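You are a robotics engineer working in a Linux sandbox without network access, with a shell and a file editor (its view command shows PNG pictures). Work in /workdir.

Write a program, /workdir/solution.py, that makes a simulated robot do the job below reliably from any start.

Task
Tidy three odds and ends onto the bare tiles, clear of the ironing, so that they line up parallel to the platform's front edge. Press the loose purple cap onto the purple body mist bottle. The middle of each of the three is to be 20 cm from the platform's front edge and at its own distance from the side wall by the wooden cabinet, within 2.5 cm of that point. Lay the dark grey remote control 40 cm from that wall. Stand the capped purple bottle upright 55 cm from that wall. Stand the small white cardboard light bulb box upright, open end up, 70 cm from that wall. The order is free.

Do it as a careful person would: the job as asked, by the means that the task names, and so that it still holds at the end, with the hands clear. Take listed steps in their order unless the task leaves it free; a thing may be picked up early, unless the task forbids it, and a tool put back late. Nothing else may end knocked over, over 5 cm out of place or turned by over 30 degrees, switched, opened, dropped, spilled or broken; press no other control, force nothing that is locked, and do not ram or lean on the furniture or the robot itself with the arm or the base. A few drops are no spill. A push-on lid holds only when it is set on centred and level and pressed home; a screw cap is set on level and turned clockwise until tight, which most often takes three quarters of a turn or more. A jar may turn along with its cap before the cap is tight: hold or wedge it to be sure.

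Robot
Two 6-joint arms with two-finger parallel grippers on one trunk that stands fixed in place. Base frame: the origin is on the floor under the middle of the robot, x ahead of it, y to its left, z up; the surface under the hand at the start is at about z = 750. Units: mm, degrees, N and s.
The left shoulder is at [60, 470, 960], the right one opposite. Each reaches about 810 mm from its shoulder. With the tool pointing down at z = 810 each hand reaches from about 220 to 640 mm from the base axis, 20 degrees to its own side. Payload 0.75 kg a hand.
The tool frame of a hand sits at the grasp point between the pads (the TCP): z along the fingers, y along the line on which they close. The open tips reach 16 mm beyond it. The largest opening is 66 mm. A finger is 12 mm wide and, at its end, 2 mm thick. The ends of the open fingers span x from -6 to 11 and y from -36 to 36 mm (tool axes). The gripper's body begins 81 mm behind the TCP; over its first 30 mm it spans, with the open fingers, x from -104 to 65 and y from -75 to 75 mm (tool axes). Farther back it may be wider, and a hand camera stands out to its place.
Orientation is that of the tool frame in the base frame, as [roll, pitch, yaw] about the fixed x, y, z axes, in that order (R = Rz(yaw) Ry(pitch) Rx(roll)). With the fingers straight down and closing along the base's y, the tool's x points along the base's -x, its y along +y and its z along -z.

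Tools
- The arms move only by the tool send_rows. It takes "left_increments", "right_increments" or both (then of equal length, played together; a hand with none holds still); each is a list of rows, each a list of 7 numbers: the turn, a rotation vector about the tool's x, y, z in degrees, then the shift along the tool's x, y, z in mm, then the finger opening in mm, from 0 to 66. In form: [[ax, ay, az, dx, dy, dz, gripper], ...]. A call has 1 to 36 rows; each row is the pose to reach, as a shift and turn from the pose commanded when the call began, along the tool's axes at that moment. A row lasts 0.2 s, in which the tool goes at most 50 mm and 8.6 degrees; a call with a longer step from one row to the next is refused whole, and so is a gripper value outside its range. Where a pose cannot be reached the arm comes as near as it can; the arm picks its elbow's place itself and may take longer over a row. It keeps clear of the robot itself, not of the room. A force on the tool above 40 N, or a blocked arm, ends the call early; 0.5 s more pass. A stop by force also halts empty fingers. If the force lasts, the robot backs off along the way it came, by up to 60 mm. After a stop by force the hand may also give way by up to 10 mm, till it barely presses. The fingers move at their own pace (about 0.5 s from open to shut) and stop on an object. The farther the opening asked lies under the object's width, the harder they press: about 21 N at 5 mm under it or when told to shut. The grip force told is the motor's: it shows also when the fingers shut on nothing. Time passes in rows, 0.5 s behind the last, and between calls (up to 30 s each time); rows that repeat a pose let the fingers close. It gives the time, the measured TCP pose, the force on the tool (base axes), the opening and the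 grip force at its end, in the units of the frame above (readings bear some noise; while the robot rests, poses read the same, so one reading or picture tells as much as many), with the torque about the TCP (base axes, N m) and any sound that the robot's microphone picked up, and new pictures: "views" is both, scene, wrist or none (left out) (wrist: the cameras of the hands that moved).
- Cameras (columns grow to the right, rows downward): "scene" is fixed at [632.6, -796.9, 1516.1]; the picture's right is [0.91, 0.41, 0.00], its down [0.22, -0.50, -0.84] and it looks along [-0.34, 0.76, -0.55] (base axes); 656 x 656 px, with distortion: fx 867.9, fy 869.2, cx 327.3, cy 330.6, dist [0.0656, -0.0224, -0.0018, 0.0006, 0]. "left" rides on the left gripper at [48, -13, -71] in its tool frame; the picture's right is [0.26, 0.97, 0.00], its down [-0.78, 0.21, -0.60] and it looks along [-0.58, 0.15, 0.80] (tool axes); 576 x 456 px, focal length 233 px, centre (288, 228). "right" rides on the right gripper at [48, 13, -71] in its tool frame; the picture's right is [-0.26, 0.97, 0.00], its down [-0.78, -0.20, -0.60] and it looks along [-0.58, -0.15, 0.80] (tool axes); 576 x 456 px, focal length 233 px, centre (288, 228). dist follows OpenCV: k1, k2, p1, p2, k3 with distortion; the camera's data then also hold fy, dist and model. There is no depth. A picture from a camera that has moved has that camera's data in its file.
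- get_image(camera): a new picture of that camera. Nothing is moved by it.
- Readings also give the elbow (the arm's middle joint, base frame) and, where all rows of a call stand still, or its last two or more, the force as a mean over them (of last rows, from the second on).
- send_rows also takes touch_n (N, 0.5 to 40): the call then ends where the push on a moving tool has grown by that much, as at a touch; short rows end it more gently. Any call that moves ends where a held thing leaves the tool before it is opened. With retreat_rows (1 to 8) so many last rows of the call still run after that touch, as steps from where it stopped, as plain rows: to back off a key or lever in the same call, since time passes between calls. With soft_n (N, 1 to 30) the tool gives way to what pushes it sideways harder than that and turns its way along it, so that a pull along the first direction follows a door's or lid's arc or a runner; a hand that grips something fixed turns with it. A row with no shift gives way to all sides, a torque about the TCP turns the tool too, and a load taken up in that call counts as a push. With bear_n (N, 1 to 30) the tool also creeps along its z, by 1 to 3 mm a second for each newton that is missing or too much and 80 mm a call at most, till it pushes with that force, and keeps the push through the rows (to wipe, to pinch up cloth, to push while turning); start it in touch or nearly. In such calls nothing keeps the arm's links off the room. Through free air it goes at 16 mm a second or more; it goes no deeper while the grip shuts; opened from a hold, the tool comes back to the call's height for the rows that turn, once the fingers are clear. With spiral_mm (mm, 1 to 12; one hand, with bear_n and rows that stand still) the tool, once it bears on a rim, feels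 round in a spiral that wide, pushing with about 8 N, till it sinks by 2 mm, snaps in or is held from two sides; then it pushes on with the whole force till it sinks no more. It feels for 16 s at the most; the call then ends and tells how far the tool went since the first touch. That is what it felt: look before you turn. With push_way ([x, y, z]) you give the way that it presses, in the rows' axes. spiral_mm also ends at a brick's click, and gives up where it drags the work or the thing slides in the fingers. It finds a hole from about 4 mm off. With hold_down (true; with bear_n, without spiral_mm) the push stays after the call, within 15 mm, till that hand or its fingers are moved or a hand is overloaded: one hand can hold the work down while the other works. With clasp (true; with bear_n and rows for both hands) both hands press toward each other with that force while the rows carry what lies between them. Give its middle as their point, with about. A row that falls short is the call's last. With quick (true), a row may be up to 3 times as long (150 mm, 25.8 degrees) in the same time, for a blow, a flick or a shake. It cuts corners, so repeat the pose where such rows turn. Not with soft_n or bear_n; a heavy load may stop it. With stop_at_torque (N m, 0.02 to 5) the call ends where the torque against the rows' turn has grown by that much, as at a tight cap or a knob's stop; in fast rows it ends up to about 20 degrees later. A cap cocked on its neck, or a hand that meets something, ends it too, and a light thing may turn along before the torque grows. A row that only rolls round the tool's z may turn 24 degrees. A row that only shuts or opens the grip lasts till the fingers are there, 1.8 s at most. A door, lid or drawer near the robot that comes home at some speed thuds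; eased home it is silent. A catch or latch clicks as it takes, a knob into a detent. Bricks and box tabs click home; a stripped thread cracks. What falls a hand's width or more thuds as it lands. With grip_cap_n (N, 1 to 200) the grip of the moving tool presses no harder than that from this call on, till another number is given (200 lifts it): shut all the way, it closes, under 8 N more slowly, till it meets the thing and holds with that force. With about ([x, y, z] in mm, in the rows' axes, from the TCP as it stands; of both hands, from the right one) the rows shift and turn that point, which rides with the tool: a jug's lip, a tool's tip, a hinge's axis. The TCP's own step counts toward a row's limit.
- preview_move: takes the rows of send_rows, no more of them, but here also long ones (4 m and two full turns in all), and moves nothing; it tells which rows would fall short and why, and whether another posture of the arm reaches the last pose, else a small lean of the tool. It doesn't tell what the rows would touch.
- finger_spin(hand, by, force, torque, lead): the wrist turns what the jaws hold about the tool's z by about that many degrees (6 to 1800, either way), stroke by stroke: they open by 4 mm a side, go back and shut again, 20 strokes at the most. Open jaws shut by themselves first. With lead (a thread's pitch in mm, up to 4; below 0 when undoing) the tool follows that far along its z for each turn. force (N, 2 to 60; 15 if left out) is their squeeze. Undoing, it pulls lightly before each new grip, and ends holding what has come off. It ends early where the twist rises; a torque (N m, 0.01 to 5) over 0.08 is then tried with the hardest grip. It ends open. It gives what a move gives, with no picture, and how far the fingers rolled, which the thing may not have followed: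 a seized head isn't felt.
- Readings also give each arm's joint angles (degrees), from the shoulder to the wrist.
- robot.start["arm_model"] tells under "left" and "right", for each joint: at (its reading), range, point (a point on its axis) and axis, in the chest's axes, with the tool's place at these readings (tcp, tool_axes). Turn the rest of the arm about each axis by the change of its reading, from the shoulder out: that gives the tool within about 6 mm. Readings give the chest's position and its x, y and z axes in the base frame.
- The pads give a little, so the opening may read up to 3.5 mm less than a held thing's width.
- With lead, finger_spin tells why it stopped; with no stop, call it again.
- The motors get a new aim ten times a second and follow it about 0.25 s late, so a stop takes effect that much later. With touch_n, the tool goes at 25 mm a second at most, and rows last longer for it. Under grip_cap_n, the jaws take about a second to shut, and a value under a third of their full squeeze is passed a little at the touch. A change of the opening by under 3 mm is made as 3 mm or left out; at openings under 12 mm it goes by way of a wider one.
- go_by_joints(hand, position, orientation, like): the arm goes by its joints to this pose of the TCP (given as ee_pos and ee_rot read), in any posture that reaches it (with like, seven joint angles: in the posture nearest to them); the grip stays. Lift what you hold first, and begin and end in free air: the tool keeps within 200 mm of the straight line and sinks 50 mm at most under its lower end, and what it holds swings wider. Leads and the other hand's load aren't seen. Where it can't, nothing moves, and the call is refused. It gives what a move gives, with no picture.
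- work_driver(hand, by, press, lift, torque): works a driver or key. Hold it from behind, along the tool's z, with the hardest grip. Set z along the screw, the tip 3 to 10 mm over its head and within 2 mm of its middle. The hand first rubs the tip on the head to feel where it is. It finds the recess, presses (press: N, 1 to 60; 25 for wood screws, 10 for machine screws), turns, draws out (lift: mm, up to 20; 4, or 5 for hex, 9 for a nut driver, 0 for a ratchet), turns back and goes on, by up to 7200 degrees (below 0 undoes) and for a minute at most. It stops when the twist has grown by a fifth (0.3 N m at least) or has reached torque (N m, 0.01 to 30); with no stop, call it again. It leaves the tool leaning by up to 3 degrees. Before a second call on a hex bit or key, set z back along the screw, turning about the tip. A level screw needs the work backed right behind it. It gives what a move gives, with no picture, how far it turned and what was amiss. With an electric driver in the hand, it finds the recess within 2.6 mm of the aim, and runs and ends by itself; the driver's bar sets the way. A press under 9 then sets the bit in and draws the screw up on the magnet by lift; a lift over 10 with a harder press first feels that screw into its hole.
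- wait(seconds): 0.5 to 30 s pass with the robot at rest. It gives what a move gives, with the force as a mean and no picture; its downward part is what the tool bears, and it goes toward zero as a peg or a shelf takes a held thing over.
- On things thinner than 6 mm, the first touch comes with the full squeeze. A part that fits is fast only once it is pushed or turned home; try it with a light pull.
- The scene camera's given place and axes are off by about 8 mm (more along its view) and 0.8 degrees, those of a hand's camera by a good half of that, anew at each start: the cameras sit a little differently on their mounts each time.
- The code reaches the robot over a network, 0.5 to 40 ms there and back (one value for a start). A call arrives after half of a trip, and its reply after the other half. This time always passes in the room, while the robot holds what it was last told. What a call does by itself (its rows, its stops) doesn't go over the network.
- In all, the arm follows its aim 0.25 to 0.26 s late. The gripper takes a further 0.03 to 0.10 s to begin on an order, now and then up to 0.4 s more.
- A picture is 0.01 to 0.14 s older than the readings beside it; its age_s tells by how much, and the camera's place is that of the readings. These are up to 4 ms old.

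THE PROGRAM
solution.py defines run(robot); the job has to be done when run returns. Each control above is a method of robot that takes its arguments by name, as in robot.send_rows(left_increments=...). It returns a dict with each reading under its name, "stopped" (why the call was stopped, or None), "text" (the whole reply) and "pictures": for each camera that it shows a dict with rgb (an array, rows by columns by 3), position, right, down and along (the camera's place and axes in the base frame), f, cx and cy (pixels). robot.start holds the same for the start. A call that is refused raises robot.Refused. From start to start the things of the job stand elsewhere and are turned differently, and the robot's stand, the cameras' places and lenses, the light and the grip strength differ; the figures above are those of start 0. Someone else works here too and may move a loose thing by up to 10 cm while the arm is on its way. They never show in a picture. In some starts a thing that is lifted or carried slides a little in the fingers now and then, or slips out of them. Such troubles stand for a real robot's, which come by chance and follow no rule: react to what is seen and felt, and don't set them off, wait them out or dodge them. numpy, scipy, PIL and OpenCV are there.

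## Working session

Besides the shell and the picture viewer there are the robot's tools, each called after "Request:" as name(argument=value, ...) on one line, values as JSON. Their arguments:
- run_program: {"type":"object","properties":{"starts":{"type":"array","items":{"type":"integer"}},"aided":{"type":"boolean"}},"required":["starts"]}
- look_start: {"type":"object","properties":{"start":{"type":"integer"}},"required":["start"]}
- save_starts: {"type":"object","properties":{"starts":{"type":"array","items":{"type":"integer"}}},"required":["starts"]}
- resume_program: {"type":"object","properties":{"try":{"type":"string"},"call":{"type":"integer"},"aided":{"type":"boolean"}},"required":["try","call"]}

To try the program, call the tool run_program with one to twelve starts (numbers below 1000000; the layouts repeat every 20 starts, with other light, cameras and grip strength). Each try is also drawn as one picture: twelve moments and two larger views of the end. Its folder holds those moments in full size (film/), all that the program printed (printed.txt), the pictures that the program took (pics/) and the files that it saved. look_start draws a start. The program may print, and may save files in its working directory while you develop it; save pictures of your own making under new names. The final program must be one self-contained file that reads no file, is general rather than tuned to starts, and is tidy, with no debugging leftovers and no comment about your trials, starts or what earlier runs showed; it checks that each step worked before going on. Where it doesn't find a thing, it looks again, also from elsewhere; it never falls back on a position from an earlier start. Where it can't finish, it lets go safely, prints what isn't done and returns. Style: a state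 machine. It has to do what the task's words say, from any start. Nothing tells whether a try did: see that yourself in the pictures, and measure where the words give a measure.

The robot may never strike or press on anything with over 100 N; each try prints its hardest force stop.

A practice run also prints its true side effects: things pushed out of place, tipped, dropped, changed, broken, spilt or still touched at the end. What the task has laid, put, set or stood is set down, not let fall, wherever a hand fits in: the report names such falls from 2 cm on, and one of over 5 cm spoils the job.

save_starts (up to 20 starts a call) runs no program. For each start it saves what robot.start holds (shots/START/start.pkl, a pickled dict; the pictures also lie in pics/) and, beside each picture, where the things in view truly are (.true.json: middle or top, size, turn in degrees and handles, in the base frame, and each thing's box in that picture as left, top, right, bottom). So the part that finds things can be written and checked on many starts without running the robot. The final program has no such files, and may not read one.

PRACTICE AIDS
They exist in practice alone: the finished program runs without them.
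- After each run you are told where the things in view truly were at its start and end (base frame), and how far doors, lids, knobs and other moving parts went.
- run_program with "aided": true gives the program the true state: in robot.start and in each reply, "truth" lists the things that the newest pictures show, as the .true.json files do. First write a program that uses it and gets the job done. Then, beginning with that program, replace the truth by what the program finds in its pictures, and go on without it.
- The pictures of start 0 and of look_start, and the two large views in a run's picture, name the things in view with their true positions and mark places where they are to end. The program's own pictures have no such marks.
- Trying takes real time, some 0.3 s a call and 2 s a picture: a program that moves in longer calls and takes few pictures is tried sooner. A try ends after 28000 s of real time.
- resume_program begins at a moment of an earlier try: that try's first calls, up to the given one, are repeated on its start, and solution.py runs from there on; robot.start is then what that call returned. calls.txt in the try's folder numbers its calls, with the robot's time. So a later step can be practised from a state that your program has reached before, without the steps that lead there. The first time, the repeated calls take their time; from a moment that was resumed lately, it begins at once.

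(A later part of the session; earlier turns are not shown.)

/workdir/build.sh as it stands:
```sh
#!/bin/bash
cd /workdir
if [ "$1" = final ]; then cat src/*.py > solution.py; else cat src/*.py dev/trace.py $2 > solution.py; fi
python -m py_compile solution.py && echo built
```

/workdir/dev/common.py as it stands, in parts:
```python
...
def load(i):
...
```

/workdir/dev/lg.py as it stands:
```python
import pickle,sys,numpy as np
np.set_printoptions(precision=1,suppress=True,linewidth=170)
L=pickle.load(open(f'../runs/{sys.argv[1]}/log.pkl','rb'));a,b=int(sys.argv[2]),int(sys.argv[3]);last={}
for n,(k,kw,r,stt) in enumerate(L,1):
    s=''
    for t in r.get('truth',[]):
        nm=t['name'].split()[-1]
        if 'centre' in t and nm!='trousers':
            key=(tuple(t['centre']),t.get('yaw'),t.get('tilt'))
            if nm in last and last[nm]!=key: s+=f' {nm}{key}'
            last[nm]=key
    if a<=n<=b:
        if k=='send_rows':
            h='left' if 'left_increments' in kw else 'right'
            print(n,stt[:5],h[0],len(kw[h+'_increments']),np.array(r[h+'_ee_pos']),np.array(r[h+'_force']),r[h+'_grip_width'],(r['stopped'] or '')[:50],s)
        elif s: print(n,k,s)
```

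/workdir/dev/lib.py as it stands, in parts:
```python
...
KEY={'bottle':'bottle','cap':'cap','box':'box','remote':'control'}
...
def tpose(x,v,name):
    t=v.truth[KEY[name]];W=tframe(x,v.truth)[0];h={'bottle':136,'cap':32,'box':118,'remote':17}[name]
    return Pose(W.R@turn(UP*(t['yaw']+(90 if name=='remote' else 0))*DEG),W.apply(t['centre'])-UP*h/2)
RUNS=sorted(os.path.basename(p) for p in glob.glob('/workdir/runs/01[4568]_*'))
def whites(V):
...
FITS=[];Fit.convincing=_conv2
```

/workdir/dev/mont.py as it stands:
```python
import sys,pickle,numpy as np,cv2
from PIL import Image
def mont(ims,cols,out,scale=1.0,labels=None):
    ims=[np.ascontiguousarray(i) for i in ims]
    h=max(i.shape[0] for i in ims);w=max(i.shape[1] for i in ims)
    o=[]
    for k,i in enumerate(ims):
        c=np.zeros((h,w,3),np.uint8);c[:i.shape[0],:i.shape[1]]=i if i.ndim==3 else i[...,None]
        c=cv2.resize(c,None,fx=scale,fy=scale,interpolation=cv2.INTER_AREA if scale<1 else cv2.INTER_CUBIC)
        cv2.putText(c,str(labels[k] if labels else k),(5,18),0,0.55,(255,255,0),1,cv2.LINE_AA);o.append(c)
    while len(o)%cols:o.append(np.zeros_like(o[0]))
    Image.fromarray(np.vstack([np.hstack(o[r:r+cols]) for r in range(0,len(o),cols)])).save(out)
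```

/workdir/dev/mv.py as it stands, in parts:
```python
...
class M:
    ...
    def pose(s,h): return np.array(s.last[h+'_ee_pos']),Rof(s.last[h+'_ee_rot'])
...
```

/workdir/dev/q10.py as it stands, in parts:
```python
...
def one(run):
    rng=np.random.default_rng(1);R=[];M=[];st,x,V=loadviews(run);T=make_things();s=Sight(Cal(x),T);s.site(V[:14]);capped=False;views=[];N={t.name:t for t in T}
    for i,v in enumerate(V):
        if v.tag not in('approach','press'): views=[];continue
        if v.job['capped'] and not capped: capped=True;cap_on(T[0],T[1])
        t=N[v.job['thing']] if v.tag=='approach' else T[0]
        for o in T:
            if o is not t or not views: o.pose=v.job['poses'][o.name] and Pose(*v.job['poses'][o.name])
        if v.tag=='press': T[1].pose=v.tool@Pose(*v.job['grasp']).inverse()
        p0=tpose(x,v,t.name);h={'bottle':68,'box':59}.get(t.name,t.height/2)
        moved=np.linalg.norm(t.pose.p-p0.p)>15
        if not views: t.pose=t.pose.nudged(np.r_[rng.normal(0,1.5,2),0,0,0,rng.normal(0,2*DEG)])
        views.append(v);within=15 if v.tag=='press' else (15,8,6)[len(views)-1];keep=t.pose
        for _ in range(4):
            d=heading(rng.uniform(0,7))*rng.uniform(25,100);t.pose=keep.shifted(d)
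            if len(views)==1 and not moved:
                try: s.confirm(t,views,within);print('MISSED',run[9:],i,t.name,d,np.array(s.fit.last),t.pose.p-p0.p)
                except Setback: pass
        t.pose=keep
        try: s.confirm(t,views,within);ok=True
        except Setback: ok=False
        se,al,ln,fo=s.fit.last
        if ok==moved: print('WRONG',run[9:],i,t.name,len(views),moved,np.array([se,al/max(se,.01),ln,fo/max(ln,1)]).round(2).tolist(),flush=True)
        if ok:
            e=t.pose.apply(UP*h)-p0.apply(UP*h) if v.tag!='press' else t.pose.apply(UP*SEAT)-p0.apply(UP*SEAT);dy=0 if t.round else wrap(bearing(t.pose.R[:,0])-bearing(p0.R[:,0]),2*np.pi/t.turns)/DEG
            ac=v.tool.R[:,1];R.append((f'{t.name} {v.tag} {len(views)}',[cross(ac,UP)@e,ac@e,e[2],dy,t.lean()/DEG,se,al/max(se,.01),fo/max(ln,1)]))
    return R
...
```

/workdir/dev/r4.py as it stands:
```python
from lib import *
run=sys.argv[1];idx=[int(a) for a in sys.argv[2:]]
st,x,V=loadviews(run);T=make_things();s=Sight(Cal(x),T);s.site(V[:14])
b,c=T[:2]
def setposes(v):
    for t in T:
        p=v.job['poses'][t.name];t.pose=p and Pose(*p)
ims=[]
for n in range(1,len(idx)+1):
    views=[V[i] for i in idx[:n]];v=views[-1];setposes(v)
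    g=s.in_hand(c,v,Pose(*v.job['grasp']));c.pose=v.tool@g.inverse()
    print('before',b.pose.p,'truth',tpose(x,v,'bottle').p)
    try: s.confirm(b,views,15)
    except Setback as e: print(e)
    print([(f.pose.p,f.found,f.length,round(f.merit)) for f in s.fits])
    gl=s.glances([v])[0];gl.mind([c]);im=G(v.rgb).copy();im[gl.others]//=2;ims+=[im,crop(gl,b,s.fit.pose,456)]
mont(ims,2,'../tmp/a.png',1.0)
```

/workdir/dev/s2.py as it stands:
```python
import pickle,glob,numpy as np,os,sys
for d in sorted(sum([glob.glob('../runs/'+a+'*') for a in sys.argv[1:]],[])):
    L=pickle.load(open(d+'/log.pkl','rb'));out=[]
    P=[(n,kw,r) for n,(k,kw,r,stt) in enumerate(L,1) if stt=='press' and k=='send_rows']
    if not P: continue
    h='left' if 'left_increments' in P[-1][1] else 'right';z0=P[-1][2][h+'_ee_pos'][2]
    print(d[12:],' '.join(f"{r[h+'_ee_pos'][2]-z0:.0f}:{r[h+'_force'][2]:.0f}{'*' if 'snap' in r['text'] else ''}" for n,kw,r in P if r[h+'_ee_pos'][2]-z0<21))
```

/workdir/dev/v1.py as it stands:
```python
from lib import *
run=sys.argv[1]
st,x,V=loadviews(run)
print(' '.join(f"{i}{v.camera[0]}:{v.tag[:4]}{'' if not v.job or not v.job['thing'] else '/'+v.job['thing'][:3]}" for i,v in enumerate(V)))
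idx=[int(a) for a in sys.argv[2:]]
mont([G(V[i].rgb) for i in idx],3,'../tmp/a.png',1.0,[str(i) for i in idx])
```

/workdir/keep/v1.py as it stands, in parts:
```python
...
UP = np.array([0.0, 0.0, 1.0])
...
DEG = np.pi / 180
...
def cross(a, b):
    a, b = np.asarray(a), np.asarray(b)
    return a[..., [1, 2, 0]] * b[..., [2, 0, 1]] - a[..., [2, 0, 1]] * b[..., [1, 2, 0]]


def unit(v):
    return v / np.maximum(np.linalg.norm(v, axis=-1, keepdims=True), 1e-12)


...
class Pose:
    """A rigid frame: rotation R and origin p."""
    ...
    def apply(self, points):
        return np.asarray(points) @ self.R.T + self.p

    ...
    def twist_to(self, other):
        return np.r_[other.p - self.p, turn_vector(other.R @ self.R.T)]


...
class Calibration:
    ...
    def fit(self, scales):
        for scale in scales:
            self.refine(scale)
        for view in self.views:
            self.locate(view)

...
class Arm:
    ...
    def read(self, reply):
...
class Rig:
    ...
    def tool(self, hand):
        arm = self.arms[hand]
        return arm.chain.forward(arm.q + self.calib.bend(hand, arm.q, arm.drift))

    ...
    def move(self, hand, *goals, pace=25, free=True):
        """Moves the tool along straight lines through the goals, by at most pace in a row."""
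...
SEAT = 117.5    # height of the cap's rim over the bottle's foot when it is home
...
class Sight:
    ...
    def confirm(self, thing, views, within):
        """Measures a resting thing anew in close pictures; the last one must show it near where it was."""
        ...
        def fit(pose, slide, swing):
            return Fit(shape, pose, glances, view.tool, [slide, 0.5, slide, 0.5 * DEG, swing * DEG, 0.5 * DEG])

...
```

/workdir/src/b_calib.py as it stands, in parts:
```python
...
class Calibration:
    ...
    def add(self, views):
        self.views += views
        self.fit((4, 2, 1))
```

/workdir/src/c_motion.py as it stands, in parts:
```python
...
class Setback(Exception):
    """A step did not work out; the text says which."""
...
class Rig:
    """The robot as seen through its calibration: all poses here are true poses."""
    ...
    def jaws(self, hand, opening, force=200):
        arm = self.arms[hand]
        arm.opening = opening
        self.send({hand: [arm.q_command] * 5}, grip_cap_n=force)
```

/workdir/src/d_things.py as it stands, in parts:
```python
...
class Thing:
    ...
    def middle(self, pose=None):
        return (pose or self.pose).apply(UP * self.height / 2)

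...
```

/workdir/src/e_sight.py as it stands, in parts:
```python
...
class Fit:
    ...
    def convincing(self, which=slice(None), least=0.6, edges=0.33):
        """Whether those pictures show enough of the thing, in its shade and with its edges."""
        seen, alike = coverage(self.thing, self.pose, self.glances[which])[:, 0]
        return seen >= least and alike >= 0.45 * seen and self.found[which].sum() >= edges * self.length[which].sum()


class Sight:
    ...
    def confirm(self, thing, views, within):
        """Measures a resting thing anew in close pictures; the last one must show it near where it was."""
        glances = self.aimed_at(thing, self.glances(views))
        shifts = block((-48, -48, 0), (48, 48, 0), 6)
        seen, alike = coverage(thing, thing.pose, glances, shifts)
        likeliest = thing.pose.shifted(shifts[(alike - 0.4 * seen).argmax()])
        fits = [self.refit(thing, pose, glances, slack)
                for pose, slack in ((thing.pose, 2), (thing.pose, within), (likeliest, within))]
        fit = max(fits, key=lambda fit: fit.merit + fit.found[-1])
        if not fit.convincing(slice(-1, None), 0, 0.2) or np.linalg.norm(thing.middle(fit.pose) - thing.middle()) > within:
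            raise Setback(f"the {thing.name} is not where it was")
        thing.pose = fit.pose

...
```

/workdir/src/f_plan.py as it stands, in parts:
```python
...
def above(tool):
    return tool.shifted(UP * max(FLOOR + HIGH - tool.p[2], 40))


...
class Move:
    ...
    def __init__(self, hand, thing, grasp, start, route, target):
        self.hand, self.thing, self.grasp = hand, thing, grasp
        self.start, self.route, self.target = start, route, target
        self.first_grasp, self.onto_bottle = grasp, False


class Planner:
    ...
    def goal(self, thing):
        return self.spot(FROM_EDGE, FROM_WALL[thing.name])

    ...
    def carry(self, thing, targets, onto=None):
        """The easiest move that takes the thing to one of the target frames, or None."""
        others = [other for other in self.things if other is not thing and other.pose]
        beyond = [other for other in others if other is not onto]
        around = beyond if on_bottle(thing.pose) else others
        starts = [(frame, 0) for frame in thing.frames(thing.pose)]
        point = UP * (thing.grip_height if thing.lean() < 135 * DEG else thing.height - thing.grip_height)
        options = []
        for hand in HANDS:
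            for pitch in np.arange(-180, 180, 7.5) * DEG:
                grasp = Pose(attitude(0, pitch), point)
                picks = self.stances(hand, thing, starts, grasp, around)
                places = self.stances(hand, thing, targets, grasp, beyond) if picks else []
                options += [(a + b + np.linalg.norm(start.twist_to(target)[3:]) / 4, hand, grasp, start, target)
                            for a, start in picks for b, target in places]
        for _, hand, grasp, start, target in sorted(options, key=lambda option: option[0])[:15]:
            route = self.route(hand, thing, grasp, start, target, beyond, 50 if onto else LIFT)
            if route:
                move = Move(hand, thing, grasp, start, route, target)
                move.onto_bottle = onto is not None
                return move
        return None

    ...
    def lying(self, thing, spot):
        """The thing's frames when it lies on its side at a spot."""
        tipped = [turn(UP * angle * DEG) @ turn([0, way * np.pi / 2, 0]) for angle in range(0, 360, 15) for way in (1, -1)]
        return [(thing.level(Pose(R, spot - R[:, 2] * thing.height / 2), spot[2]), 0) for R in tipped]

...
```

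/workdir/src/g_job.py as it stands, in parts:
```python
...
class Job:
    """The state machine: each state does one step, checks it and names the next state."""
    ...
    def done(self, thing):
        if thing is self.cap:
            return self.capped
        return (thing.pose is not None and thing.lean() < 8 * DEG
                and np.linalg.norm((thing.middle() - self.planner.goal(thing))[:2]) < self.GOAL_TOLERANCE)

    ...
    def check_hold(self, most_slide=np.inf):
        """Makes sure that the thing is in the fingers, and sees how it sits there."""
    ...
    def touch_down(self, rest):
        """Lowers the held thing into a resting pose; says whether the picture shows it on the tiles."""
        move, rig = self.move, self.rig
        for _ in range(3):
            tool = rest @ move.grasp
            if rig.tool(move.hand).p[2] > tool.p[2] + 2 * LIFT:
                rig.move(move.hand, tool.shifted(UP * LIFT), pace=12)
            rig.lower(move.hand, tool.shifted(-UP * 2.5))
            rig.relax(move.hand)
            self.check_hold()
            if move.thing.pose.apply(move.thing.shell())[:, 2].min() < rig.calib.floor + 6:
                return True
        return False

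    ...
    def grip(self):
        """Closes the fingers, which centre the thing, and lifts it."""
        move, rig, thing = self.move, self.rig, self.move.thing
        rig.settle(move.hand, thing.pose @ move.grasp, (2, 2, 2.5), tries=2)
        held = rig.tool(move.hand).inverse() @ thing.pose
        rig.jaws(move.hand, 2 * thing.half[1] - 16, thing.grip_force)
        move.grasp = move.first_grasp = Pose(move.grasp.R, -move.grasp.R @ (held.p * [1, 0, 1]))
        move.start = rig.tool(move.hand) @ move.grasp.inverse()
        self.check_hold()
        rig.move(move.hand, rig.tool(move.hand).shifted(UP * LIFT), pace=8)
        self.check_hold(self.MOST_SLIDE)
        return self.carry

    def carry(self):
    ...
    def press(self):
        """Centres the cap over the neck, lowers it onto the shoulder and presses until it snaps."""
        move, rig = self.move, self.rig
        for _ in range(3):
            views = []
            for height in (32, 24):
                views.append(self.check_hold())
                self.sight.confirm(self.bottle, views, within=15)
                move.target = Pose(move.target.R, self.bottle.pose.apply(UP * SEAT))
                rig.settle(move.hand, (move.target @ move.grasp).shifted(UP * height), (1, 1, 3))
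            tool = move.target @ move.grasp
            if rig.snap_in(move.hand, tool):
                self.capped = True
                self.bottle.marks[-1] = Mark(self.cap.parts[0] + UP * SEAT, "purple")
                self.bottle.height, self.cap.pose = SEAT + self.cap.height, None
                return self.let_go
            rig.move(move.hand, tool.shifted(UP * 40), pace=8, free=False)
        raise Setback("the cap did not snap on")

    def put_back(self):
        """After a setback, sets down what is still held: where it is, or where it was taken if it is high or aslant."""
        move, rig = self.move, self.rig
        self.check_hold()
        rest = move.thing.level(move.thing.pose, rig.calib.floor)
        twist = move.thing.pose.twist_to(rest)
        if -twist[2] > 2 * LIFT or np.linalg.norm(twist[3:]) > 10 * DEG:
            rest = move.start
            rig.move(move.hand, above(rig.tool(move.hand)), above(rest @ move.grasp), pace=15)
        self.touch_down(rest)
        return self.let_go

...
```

```bash
cd /workdir/dev; export OMP_NUM_THREADS=1; python lg.py 020_start207 200 236 | cut -c1-150; python v1.py 020_start207 0 | tr ' ' '\n' | grep pres | tr '\n' ' '; python s2.py 020
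```

```text
201 carry l 14 [457.6 190.8 937.2] [  8.5 -12.6  -6.7] 38.1   cap((458.0, 183.0, 935.0), -63.0, 0)
202 get_image  cap((458.0, 183.0, 935.0), -64.0, 0)
204 press l 3 [464.9 180.7 916.9] [-7.9 10.7  3.2] 38.1   cap((465.0, 173.0, 915.0), -64.0, 0)
206 press l 2 [461.5 189.5 910.5] [  7.6 -12.   -6.6] 40.2   cap((461.0, 181.0, 908.0), -64.0, 1)
207 press l 2 [460.9 190.2 902.8] [ 1.  -1.   5.4] 40.2   cap((461.0, 182.0, 901.0), -63.0, 1)
208 press l 1 [461.1 190.4 900. ] [-0.4 -1.6  6.2] 40.2   cap((461.0, 182.0, 898.0), -63.0, 1)
209 press l 2 [461.9 190.9 894. ] [ 0.3 -2.3  5.6] 40.2   cap((462.0, 183.0, 891.0), -63.0, 1)
210 press l 2 [461.8 190.6 885.7] [ 3.2 -0.6  6.4] 40.2   cap((462.0, 182.0, 883.0), -63.0, 1)
211 press l 2 [461.3 190.7 885.4] [1.9 0.3 8. ] 40.2   cap((461.0, 182.0, 883.0), -64.0, 0)
212 press l 2 [460.9 190.5 884.5] [-2.8  1.9  6.8] 40.2   cap((461.0, 182.0, 882.0), -64.0, 1)
213 press l 2 [461.7 190.8 882.1] [-5.7  8.3  8.5] 40.2   bottle((457.0, 183.0, 818.0), -36.0, 0) cap((461.0, 182.0, 880.0), -64.0, 7)
214 press l 2 [461.5 190.9 880.6] [-4.3  6.7  9.5] 40.2   cap((461.0, 182.0, 879.0), -64.0, 10)
215 press l 2 [463.  190.1 880.3] [-2.5  2.  11.1] 40.0   bottle((458.0, 182.0, 818.0), -36.0, 1) cap((462.0, 182.0, 879.0), -64.0, 10)
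216 press l 2 [463.1 189.9 880. ] [ 1.8  0.4 13.1] 40.0   cap((462.0, 181.0, 879.0), -63.0, 11)
217 press l 2 [462.7 191.  879.4] [ 2.1  0.6 11.7] 40.0   bottle((458.0, 183.0, 818.0), -36.0, 0) cap((462.0, 182.0, 879.0), -63.0, 11)
218 press l 2 [462.5 190.9 879.3] [ 3.8  1.3 13. ] 40.0   bottle((457.0, 183.0, 818.0), -36.0, 0) cap((462.0, 182.0, 879.0), -63.0, 12)
219 press l 2 [461.9 191.  878.5] [ 2.3  3.6 13.7] 40.0   bottle((457.0, 183.0, 818.0), -36.0, 1) cap((461.0, 182.0, 879.0), -63.0, 12)
220 press l 2 [461.7 190.9 878.3] [-0.1  4.2 17. ] 39.7   bottle((456.0, 183.0, 818.0), -36.0, 1)
221 press l 1 [462.7 190.  879.7] [ 4.6 -4.7  0. ] 39.7   bottle((457.0, 182.0, 818.0), -36.0, 1) cap((461.0, 181.0, 880.0), -63.0, 12)
222 press l 8 [461.5 189.8 924.3] [-0.6 -0.3 -9.9] 39.7   bottle((457.0, 183.0, 818.0), -36.0, 0) cap((460.0, 182.0, 925.0), -63.0, 10)
224 press l 4 [465.9 182.2 913.5] [ 2.  -0.8  4.9] 39.7   cap((464.0, 172.0, 914.0), -62.0, 2)
226 press l 2 [463.8 191.2 906.5] [ 1.2 -2.3  5.8] 39.7   cap((462.0, 181.0, 907.0), -62.0, 1)
227 press l 1 [463.  192.4 905.4] [  8.3 -10.8  -8.9] 39.7   cap((461.0, 182.0, 906.0), -62.0, 1)
228 press l 2 [464.2 192.9 899.8] [-0.7  0.6  5.2] 39.7   cap((462.0, 183.0, 900.0), -62.0, 1)
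229 press l 2 [464.  192.9 892.7] [-5.   6.4  6.3] 39.7   cap((463.0, 183.0, 893.0), -62.0, 1)
230 press l 2 [463.9 192.4 883.1] [-4.9  9.8  6.2] 39.7   cap((462.0, 182.0, 883.0), -62.0, 1)
231 press l 2 [464.1 191.9 883.1] [-3.   6.7  7. ] 39.7   bottle((458.0, 183.0, 818.0), -36.0, 0)
232 press l 2 [464.  192.  882.8] [-5.2  7.3  6.3] 39.7   bottle((457.0, 183.0, 818.0), -35.0, 0)
233 press l 2 [463.7 191.7 881.7] [-4.9  6.1  8.9] 39.7   cap((462.0, 182.0, 882.0), -62.0, 3)
234 press l 2 [464.4 191.5 880.4] [-6.7  6.9 10.2] 39.7   cap((463.0, 181.0, 881.0), -63.0, 6)
235 press l 2 [465.4 191.3 880.5] [-2.3  0.1  8.1] 39.7   bottle((458.0, 183.0, 818.0), -35.0, 0)
236 press l 2 [465.1 192.3 879.9] [ 0.2 -1.1  9.8] 39.7   bottle((457.0, 183.0, 818.0), -35.0, 0) cap((463.0, 182.0, 881.0), -63.0, 8)
52l:pres/cap 53l:pres/cap 54l:pres/cap 72l:pres/cap 73l:pres/cap 74l:pres/cap 75l:pres/cap 76l:pres/cap 77l:pres/cap 94l:pres/cap 95l:pres/cap start207 15:5 8:7 0:5 -1:6 -2:7 -2:10 -3:12 -4:13 -6:11 -6:14 -7:14 -7:18 -7:19 -6:0 16:5 13:6 7:6 -1:6 -1:8 -2:7 -4:8 -6:10 -6:11 -7:13 -7:12 -7:13 -8:14 -8:17 -7:0 20:6 19:-9 13:5 6:6 -4:6 -4:7 -4:6 -5:9 -6:10 -6:8 -7:10 -9:11 -10:12 -10:14 -10:15 -9:-3 19:8 12:7 3:8 -3:8 -4:10 -3:10 -4:8 -5:9 -7:7 -8:13 -8:12 -10:14 -11:16 -12:18 -11:1 15:6 7:5 1:7 1:8 1:8 1:11 1:13 1:14 -0:14* 0:-2
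start208 14:5 9:5 2:5 2:7 2:7 2:9 2:8 2:7 2:10 2:13 2:14 0:13* 0:-2
start209 18:5 11:5 3:4 -3:7 -3:8 -3:9 -3:10 -3:10 -3:11 -3:9 -4:11* 0:2
```

```bash
cd /workdir/dev; export OMP_NUM_THREADS=1; python lg.py 018_start203 108 143 | cut -c1-150; cat > s3.py <<'E'
import pickle,glob,numpy as np,os,sys
# true offset of cap from bottle at first touch of each press
for d in sorted(sum([glob.glob('../runs/'+a+'*') for a in sys.argv[1:]],[])):
    L=pickle.load(open(d+'/log.pkl','rb'));T={};out=[];armed=False
    for n,(k,kw,r,stt) in enumerate(L,1):
        for t in r.get('truth',[]): T[t['name'].split()[-1]]=t
        if stt=='press' and 'cap' in T:
            c,b=np.array(T['cap']['centre']),np.array(T['bottle']['centre'])
            if c[2]>900: armed=True
            if armed and c[2]<890: armed=False;out.append(f"{(c-b)[:2]}t{T['cap']['tilt']}")
            if 'snap' in r['text']: out.append('snap')
    print(d[8:],' '.join(out))
E
python s3.py 015 016 018 019 020
```

```text
109 carry l 9 [407.4 142.6 940.4] [ 14.2 -14.4  -0.3] 39.1   cap((406.0, 136.0, 935.0), -106.0, 0)
112 press l 3 [405.7 144.6 920.4] [ 0.8 -2.   6.1] 39.1   cap((404.0, 139.0, 915.0), -106.0, 0)
113 press l 1 [406.8 144.5 918.4] [-12.6  13.   -2.5] 41.7   cap((405.0, 138.0, 913.0), -106.0, 1)
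115 press l 2 [410.9 135.9 912. ] [-11.7  11.3  -0.9] 41.7   cap((409.0, 130.0, 907.0), -106.0, 1)
116 press l 2 [411.5 136.6 905.9] [ 1.8 -2.8  4.6] 41.7   cap((410.0, 131.0, 901.0), -106.0, 1)
117 press l 2 [411.8 136.5 897.8] [ 1.7 -1.1  5.1] 41.7   cap((410.0, 131.0, 893.0), -106.0, 1)
118 press l 2 [412.  136.3 890. ] [ 2.7 -1.2  5.7] 41.7   cap((410.0, 130.0, 885.0), -106.0, 1)
119 press l 2 [411.6 136.7 887. ] [ 4.6 -3.9  7.8] 41.5   cap((411.0, 130.0, 882.0), -105.0, 8)
120 press l 2 [411.8 136.6 885.9] [ 0.5 -0.6  8. ] 41.5   cap((411.0, 130.0, 880.0), -105.0, 11)
121 press l 2 [412.3 136.5 884.4] [ 5.8 -5.4 11. ] 41.5   cap((412.0, 129.0, 879.0), -104.0, 15)
122 press l 2 [412.1 136.3 884.5] [-6.5  7.8  7.9] 41.5  
123 press l 2 [412.1 136.2 884.2] [-5.5  7.8  9.7] 41.5   cap((412.0, 129.0, 879.0), -104.0, 17)
124 press l 2 [412.  135.9 883.6] [-6.5  7.4 10.3] 41.3   bottle((405.0, 136.0, 818.0), -123.0, 1) cap((412.0, 128.0, 879.0), -104.0, 19)
125 press l 2 [411.8 136.  883.1] [-3.5  4.7 12.9] 41.3   cap((412.0, 128.0, 878.0), -104.0, 22)
126 press l 2 [411.5 136.6 882.1] [-8.5 10.6 13.6] 41.3   cap((412.0, 128.0, 877.0), -104.0, 25)
127 press l 2 [411.4 136.6 881.7] [-7.2  9.1 17.1] 41.3  
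128 press l 2 [412.3 135.4 881.5] [ 0.2  1.5 20.4] 41.3   bottle((406.0, 136.0, 818.0), -123.0, 1) cap((413.0, 127.0, 877.0), -104.0, 25)
129 press l 1 [412.4 135.3 881.6] [-3.4  4.  -0.5] 41.3  
130 press l 8 [411.1 137.4 928.5] [ 0.3 -0.7 -8.6] 41.3   bottle((404.0, 137.0, 818.0), -123.0, 0) cap((412.0, 129.0, 924.0), -104.0, 26)
132 press l 2 [406.1 143.4 921.9] [ 13.4 -15.1   0.5] 41.3   cap((407.0, 135.0, 917.0), -104.0, 26)
134 press l 2 [406.  143.8 913.7] [ 1.4 -2.2  5.4] 41.3   cap((407.0, 135.0, 909.0), -104.0, 25)
135 press l 2 [406.  143.5 905.8] [ 2.3 -2.1  5.8] 41.3   cap((407.0, 135.0, 902.0), -104.0, 25)
136 press l 2 [406.2 143.2 898.8] [ 0.9 -3.   5.6] 41.3   cap((407.0, 135.0, 894.0), -104.0, 25)
137 press l 2 [406.6 142.8 893.5] [ 3.  -4.8 10.1] 41.3   bottle((405.0, 137.0, 818.0), -123.0, 1) cap((407.0, 135.0, 890.0), -102.0, 22)
138 press l 2 [405.4 143.5 891.1] [-5.2  5.1  5.1] 41.1   bottle((405.0, 137.0, 818.0), -123.0, 0) cap((405.0, 136.0, 888.0), -100.0, 16)
139 press l 2 [404.3 143.9 887.6] [-8.8  8.5  3.6] 41.1   bottle((404.0, 137.0, 818.0), -123.0, 0) cap((403.0, 138.0, 885.0), -98.0, 8)
140 press l 2 [404.7 143.  886.3] [-2.2  1.7  7.9] 41.1   bottle((405.0, 137.0, 818.0), -123.0, 0) cap((403.0, 137.0, 884.0), -98.0, 5)
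141 press l 2 [405.9 143.  886. ] [-3.1  2.5  9.8] 41.1   bottle((405.0, 137.0, 818.0), -123.0, 1) cap((404.0, 137.0, 884.0), -98.0, 5)
142 press l 2 [406.7 141.3 885.2] [ 1.4 -2.5 11.6] 41.1   cap((405.0, 136.0, 884.0), -98.0, 3)
143 press l 1 [406.3 141.  884.9] [-4.   2.3 -3.1] 41.1   bottle((405.0, 137.0, 818.0), -122.0, 1) cap((405.0, 136.0, 884.0), -98.0, 2)
015_start21 [-1. -1.]t0 snap
015_start23 [ 0. -1.]t1 snap
015_start24 [1. 0.]t0 snap
015_start25 [0. 0.]t0 snap
015_start26 [0. 0.]t0 snap
015_start27 [0. 0.]t1 snap
015_start28 [0. 0.]t0 snap
015_start29 [ 0. -1.]t1 snap
015_start30 [1. 0.]t0 snap
015_start31 [0. 0.]t0 snap
015_start33 [-1.  0.]t2 snap
015_start34 [0. 0.]t0 snap
016_start40 [-1.  0.]t0 snap
016_start44 [1. 0.]t0 snap
016_start46 [-1.  0.]t0 snap
016_start47 [-1.  0.]t0 snap
018_start200 [0. 0.]t1 snap
018_start201 
018_start202 [0. 0.]t0 snap
018_start203 [ 5. -7.]t1 [ 0. -1.]t16 snap
018_start204 [0. 0.]t0 snap
018_start205 [0. 0.]t1 snap
019_start206 [0. 0.]t1 snap
019_start207 
019_start208 [1. 0.]t1 snap
019_start209 [0. 0.]t3 snap
019_start210 [ 0. -1.]t0 snap
020_start207 [ 4. -2.]t1 [ 4. -1.]t1 [ 5. -1.]t1 [ 7. -1.]t1 [1. 0.]t0 snap
020_start208 [-1.  0.]t0 snap
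020_start209 [0. 0.]t1 snap
```

```bash
cd /workdir; python - <<'E'
p='src/g_job.py';s=open(p).read()
s=s.replace('''        for _ in range(3):
            views = []
            for height in (32, 24):
                views.append(self.check_hold())
                self.sight.confirm(self.bottle, views, within=15)
                move.target = Pose(move.target.R, self.bottle.pose.apply(UP * SEAT))
''','''        ahead = unit(cross((move.target @ move.grasp).R[:, 1], UP))
        for allowance in (0, 0, 3, -3):
            views = []
            for height, within in ((32, 15), (24, 6)):
                views.append(self.check_hold())
                self.sight.confirm(self.bottle, views, within)
                move.target = Pose(move.target.R, self.bottle.pose.apply(UP * SEAT) + allowance * ahead)
''')
s=s.replace('''        """Centres the cap over the neck, lowers it onto the shoulder and presses until it snaps."""''','''        """Centres the cap over the neck and presses it on; later tries allow for a misjudged distance."""''')
s=s.replace('''                self.check_hold(self.MOST_SLIDE)
        return self.press''','''                self.check_hold(self.MOST_SLIDE)
            move.passed.append(frame)
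        return self.press''')
s=s.replace('''            rig.move(move.hand, above(rig.tool(move.hand)), above(rest @ move.grasp), pace=15)
''','''            if move.passed:
                rig.move(move.hand, *[frame @ move.grasp for frame in reversed(move.passed)], pace=15)
''')
open(p,'w').write(s)
p='src/f_plan.py';s=open(p).read()
s=s.replace("self.first_grasp, self.onto_bottle = grasp, False","self.first_grasp, self.onto_bottle, self.passed = grasp, False, []")
s=s.replace('''                options += [(a + b + np.linalg.norm(start.twist_to(target)[3:]) / 4, hand, grasp, start, target)
''','''                blind = max(0, 15 - pitch / DEG) / 10 if onto else 0
                options += [(a + b + blind + np.linalg.norm(start.twist_to(target)[3:]) / 4, hand, grasp, start, target)
''')
open(p,'w').write(s)
E
cd dev; export OMP_NUM_THREADS=1; python - <<'E'
s=open('r4.py').read()
s=s.replace("try: s.confirm(b,views,15)","FITS.clear()\n    try: s.confirm(b,views,15 if n==1 else 6)").replace("for f in s.fits","for f in FITS").replace("s.fit.pose,456","FITS[-1].pose,456")
open('r4.py','w').write(s)
E
I=$(python v1.py 018_start203 0 | tr ' ' '\n' | grep pres | head -2 | sed 's/[lr]:.*//'); python r4.py 018_start203 $I;  python r4.py 020_start207 72 73
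```

```text
before [407.9 133.3 749.6] truth [407.8 132.8 749.8]
[(array([409.4, 133.3, 749.8]), array([84.9]), array([163.]), 44)]
before [409.9 133.  749.1] truth [407.8 132.8 749.8]
[(array([410. , 133. , 749.8]), array([58.8, 67.4]), array([128.2, 142. ]), 59)]
before [455.6 185.6 749.4] truth [455.5 184.7 749.1]
[(array([455.6, 185.1, 749.1]), array([40.2]), array([115.4]), 11)]
before [463.7 174.5 749.2] truth [455.5 184.7 749.1]
[(array([462.4, 175.3, 749.1]), array([40.1, 37.1]), array([140.1, 111.3]), 14)]
```

View /workdir/tmp/a.png

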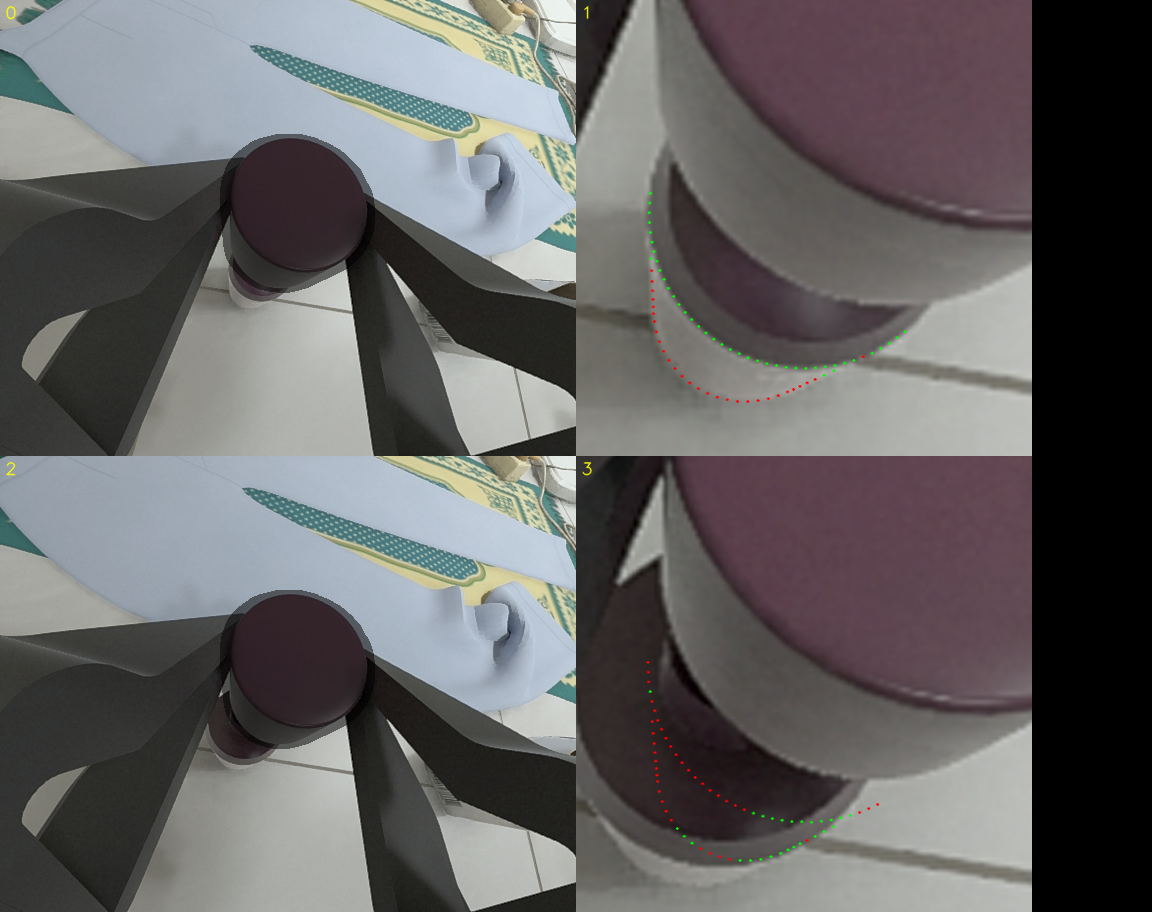

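```bash
cd /workdir; python - <<'E'
p='src/e_sight.py';s=open(p).read()
s=s.replace('''        fit = max(fits, key=lambda fit: fit.merit + fit.found[-1])
        if not fit.convincing(slice(-1, None), 0, 0.2) or np.linalg.norm(thing.middle(fit.pose) - thing.middle()) > within:
''','''        strays = [np.linalg.norm(thing.middle(fit.pose) - thing.middle()) for fit in fits]
        fit, stray = max(zip(fits, strays), key=lambda pair: pair[0].merit + pair[0].found[-1] - min(4 * pair[1], 50))
        if stray > within or not fit.convincing(slice(-1, None), 0, 0.2):
''')
open(p,'w').write(s)
E
cd dev; export OMP_NUM_THREADS=1; python - <<'E'
s=open('q10.py').read()
s=s.replace("np.array(s.fit.last)","np.array(FITS[-1].last)").replace("se,al,ln,fo=s.fit.last","se,al,ln,fo=FITS[-1].last;del FITS[:-1]")
s=s.replace("within=15 if v.tag=='press' else","within=(15,6)[len(views)-1] if v.tag=='press' else").replace("        if v.job['capped'] and","        if v.tag=='press' and len(views)==2: views=[]\n        if v.job['capped'] and",1)
s=s.replace("if len(views)==1 and not moved:","if len(views)==1 and not moved and _<2:")
s=s.replace("        p0=tpose(x,v,t.name)","        if v.truth[KEY[t.name]]['tilt']>45: continue\n        p0=tpose(x,v,t.name)")
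open('q10.py','w').write(s)
E
sed -i "s#runs/01\[4568\]_\*'))#runs/0*/views.pkl'))#; s#os.path.basename(p) for p in glob.glob('/workdir/runs/0#p.split('/')[-2] for p in glob.glob('/workdir/runs/0#" lib.py; grep RUNS lib.py; timeout 570 python q10.py 016 018 019 020
```

```text
RUNS=sorted(p.split('/')[-2] for p in glob.glob('/workdir/runs/0*/views.pkl'))
WRONG 209 50 bottle 1 False [0.01, 0.0, 26.94, 0.4]
MISSED 209 67 bottle [-89.6 -21.3   0. ] [0. 0. 0. 0.] [-90.8 -19.9   0. ]
MISSED 207 52 bottle [59.7 -8.9  0. ] [0. 0. 0. 0.] [61.9 -9.6  0. ]
MISSED 207 74 bottle [19.5 97.8  0. ] [0. 0. 0. 0.] [25.5 98.5  0. ]
bottle approach 1  22 mean [-0.11 -0.   -0.28  0.    0.57] sd [1.   0.64 0.4  0.  ] max [2.12 1.66 0.99 0.   1.76] min [1.47 0.79 0.43]
bottle approach 2  22 mean [-0.22  0.09 -0.07  0.    0.75] sd [0.81 0.55 0.38 0.  ] max [1.9  1.41 0.89 0.   2.08] min [0.94 0.77 0.43]
bottle approach 3  22 mean [-0.16  0.19  0.06  0.    1.  ] sd [0.6  0.37 0.47 0.  ] max [1.35 0.79 1.09 0.   2.52] min [1.47 0.66 0.33]
bottle press 1     23 mean [-0.46  0.46  0.06  0.    0.25] sd [1.01 0.91 0.09 0.  ] max [3.19 3.08 0.34 0.   0.69] min [0.04 0.58 0.34]
bottle press 2     22 mean [-0.68  0.33  0.1   0.    0.41] sd [1.15 0.62 0.22 0.  ] max [4.34 2.43 0.75 0.   1.04] min [0.26 0.58 0.35]
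box approach 1     12 mean [ 0.75  0.32 -0.02  0.    0.27] sd [0.69 0.38 0.13 0.53] max [2.31 0.92 0.27 0.86 0.69] min [1.28 0.62 0.74]
box approach 2     12 mean [ 0.58  0.27  0.08 -0.04  0.39] sd [0.59 0.42 0.26 0.62] max [1.4  0.84 0.46 1.3  0.86] min [1.36 0.66 0.76]
box approach 3     12 mean [0.29 0.32 0.47 0.09 0.29] sd [0.6  0.44 0.41 0.61] max [1.36 0.92 1.09 1.25 0.62] min [0.56 0.71 0.  ]
cap approach 1     24 mean [ 0.09  0.09 -0.04  0.    0.14] sd [0.51 0.32 0.05 0.  ] max [1.33 0.71 0.1  0.   0.6 ] min [1.19 0.95 0.78]
cap approach 2     24 mean [0.25 0.07 0.1  0.   0.3 ] sd [0.32 0.3  0.24 0.  ] max [1.16 0.92 0.89 0.   0.8 ] min [1.08 0.82 0.65]
cap approach 3     24 mean [0.28 0.03 0.16 0.   0.29] sd [0.37 0.32 0.21 0.  ] max [1.19 1.07 0.57 0.   0.97] min [0.76 0.84 0.52]
remote approach 1  12 mean [ 0.6   0.38 -0.76  0.1   0.19] sd [0.16 0.26 0.06 0.22] max [0.78 0.78 0.86 0.63 0.29] min [1.   0.72 0.65]
remote approach 2  9 mean [ 0.67  0.37 -1.15  0.11  0.36] sd [0.14 0.34 0.13 0.22] max [0.92 0.87 1.41 0.49 0.62] min [0.71 0.73 0.66]
remote approach 3  9 mean [ 0.72  0.43 -1.21  0.1   0.44] sd [0.16 0.35 0.15 0.2 ] max [0.97 0.86 1.38 0.45 0.63] min [0.71 0.73 0.63]
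```

```bash
cd /workdir/dev; export OMP_NUM_THREADS=1; timeout 280 python p3.py bottle 90 16 v | cut -c1-260; timeout 280 python p3.py box 90 16 v | cut -c1-260
```

```text
1 True 4s UPSET [416. 123.] 20 | l bottle [432. 129.] az 20 t -15>[410. 130.] az -120 t 75 v0 | cap | box | remote
0 True 4s UPSET [419.  83.] -105 | r bottle [415.  67.] az 75 t 30>[410. 130.] az -150 t -60 v0 | cap | box | remote
2 True 3s UPSET [429.  95.] 105 | l bottle [425. 112.] az 105 t -30>[460.  80.] az 30 t 60 v0 | cap | box | remote
3 True 4s UPSET [437. 178.] 34 | l bottle [451. 187.] az 34 t -23>[410. 130.] az -120 t 67 v0 | cap | box | remote
4 False 162s UPSET [379. -66.] 18 | l remote [342. 243.] az 20 t 0>[460. 230.] az -90 t 0 v0
6 True 4s UPSET [411. 185.] -144 | l bottle [397. 175.] az 36 t 45>[410. 180.] az 45 t -45 v0 | cap | box | remote
7 True 3s UPSET [422. 196.] 90 | l bottle [422. 213.] az 90 t -45>[460. 180.] az 15 t 45 v0 | cap | box | remote
8 True 3s UPSET [466. 102.] 131 | l bottle [455. 115.] az -49 t 22>[460.  80.] az 90 t -68 v0 | cap | box | remote
9 True 4s UPSET [361. 220.] -11 | l bottle [378. 216.] az -11 t -22>[410. 180.] az -120 t 67 v0 | cap | box | remote
10 True 4s UPSET [410.  97.] 23 | l bottle [425. 103.] az 23 t -15>[410.  80.] az -120 t 75 v0 | cap | box | remote
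11 True 4s UPSET [335.  16.] 52 | l bottle [345.  29.] az 52 t -45>[410.  80.] az 0 t 45 v0 | cap | box | remote
12 True 4s UPSET [398.  61.] 101 | l bottle [395.  77.] az 101 t -45>[410.  80.] az 0 t 45 v0 | cap | box | remote
13 True 4s UPSET [388. 213.] 35 | l bottle [401. 223.] az 35 t -30>[410. 180.] az 45 t 60 v0 | cap | box | remote
5 False 206s UPSET [415.  98.] -37 | l remote [274. 343.] az 20 t -8>[410. 330.] az -90 t -7 v0
14 False 65s UPSET [404. 102.] -27 | r box [ 478. -131.] az 83 t 22>[460. -20.] az 90 t 22 v0 | l remote [443. 337.] az 20 t 8>[460. 280.] az -90 t 7 v0
15 False 62s UPSET [459. 156.] -82 | r box [ 401. -114.] az 67 t 23>[410.  30.] az 90 t 22 v0 | l remote [327. 520.] az 20 t -8>[410. 330.] az -90 t -7 v0
[ 0.75  4.38 33.79]
1 True 3s bottle | cap | UPSET [364. -88.] -155 | r box [349. -95.] az 25 t 30>[410. -20.] az -90 t -60 v0 | remote
0 True 4s bottle | cap | UPSET [334. -75.] -105 | r box [330. -91.] az -105 t -45>[410. -20.] az 0 t 45 v0 | remote
2 True 3s bottle | cap | UPSET [364. -70.] 105 | r box [360. -55.] az 105 t -15>[460. -70.] az 90 t 75 v0 | remote
4 True 2s bottle | cap | UPSET [ 383. -188.] 32 | r box [ 397. -179.] az 32 t -15>[460. -70.] az 90 t 75 v0 | remote
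3 True 9s bottle | cap | UPSET [380.  16.] 34 | l bottle [410. 130.] az -45 t 15>[415. 180.] az -45 t 15 v0 | l box [393.  25.] az 34 t -15>[410. -20.] az -45 t 75 v0 | bottle | remote
5 True 5s bottle | cap | UPSET [452. -62.] 115 | l box [445. -47.] az -65 t 30>[410.  30.] az 180 t -60 v0 | remote
6 True 4s bottle | cap | UPSET [375.  43.] -144 | r box [362.  33.] az 36 t 30>[410.  30.] az -90 t -60 v0 | remote
8 True 4s bottle | cap | UPSET [ 423. -127.] 131 | r box [ 412. -115.] az 131 t -30>[460. -70.] az 90 t 60 v0 | remote
7 True 10s bottle | cap | UPSET [407.  76.] 90 | l bottle [460. 180.] az -75 t 15>[465. 280.] az -30 t 15 v0 | l box [407.  92.] az 90 t -22>[460.  30.] az 0 t 68 v0 | bottle | remote
9 False 7s bottle | cap | UPSET [325.   3.] -11 | l remote [279. 363.] az 20 t -8>[410. 330.] az 90 t -7 v0
10 False 4s bottle | cap | UPSET [401. -36.] 23 | l remote [342. 359.] az 20 t 0>[410. 230.] az -90 t 0 v0
11 True 4s bottle | cap | UPSET [ 274. -174.] 52 | r box [ 284. -162.] az 52 t -30>[410. -70.] az 0 t 60 v0 | remote
12 True 4s bottle | cap | UPSET [ 400. -144.] 101 | r box [ 397. -129.] az 101 t -15>[410. -70.] az 90 t 75 v0 | remote
14 False 5s bottle | cap | UPSET [400. -27.] -27 | l remote [443. 337.] az 20 t 8>[460. 280.] az -90 t 7 v0
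13 True 7s bottle | cap | UPSET [369.  16.] 35 | l box [382.  25.] az 35 t -22>[415. -20.] az -45 t 68 v1 | r box [415. -20.] az 45 t 22>[410.  30.] az 90 t 22 v0 | remote
15 True 4s bottle | cap | UPSET [440. -64.] -82 | r box [442. -80.] az -82 t -45>[410.  30.] az 90 t 45 v0 | remote
[0.81 5.12 4.99]
```

```bash
cd /workdir; cat > dev/topple.py <<'E'

# dev only: lays the bottle and the box down and drops the cap on the neck, to practise the recovery
_decide=Job.decide
_laid=set()
def decide(self):
    r=_decide(self);m=self.move
    if m and m.thing in (self.bottle,self.box) and m.thing.name not in _laid:
        t=m.thing;_laid.add(t.name);rng=np.random.default_rng(int(abs(SPY.start['left_ee_pos'][1])*10))
        for _ in range(20):
            spot=self.planner.goal(t)+[rng.uniform(-90,-20),rng.uniform(-50,30),0]
            T=self.planner.lying(t,spot);T=[T[i] for i in rng.permutation(len(T))[:16]]
            m2=self.planner.carry(t,T)
            if m2: self.move=m2;t.pose=m2.start;print('LAY',t.name);break
    if self.capped and self.done(self.box): self.move=None;return self.finish
    return r
Job.decide=decide
_snap=Rig.snap_in
def snap_in(self,hand,pose):
    if 'cap' not in _laid:
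        _laid.add('cap');print('DROP cap');self.jaws(hand,48);raise Setback('dropped')
    return _snap(self,hand,pose)
Rig.snap_in=snap_in
E
./build.sh dev dev/topple.py
```

```text
built
```

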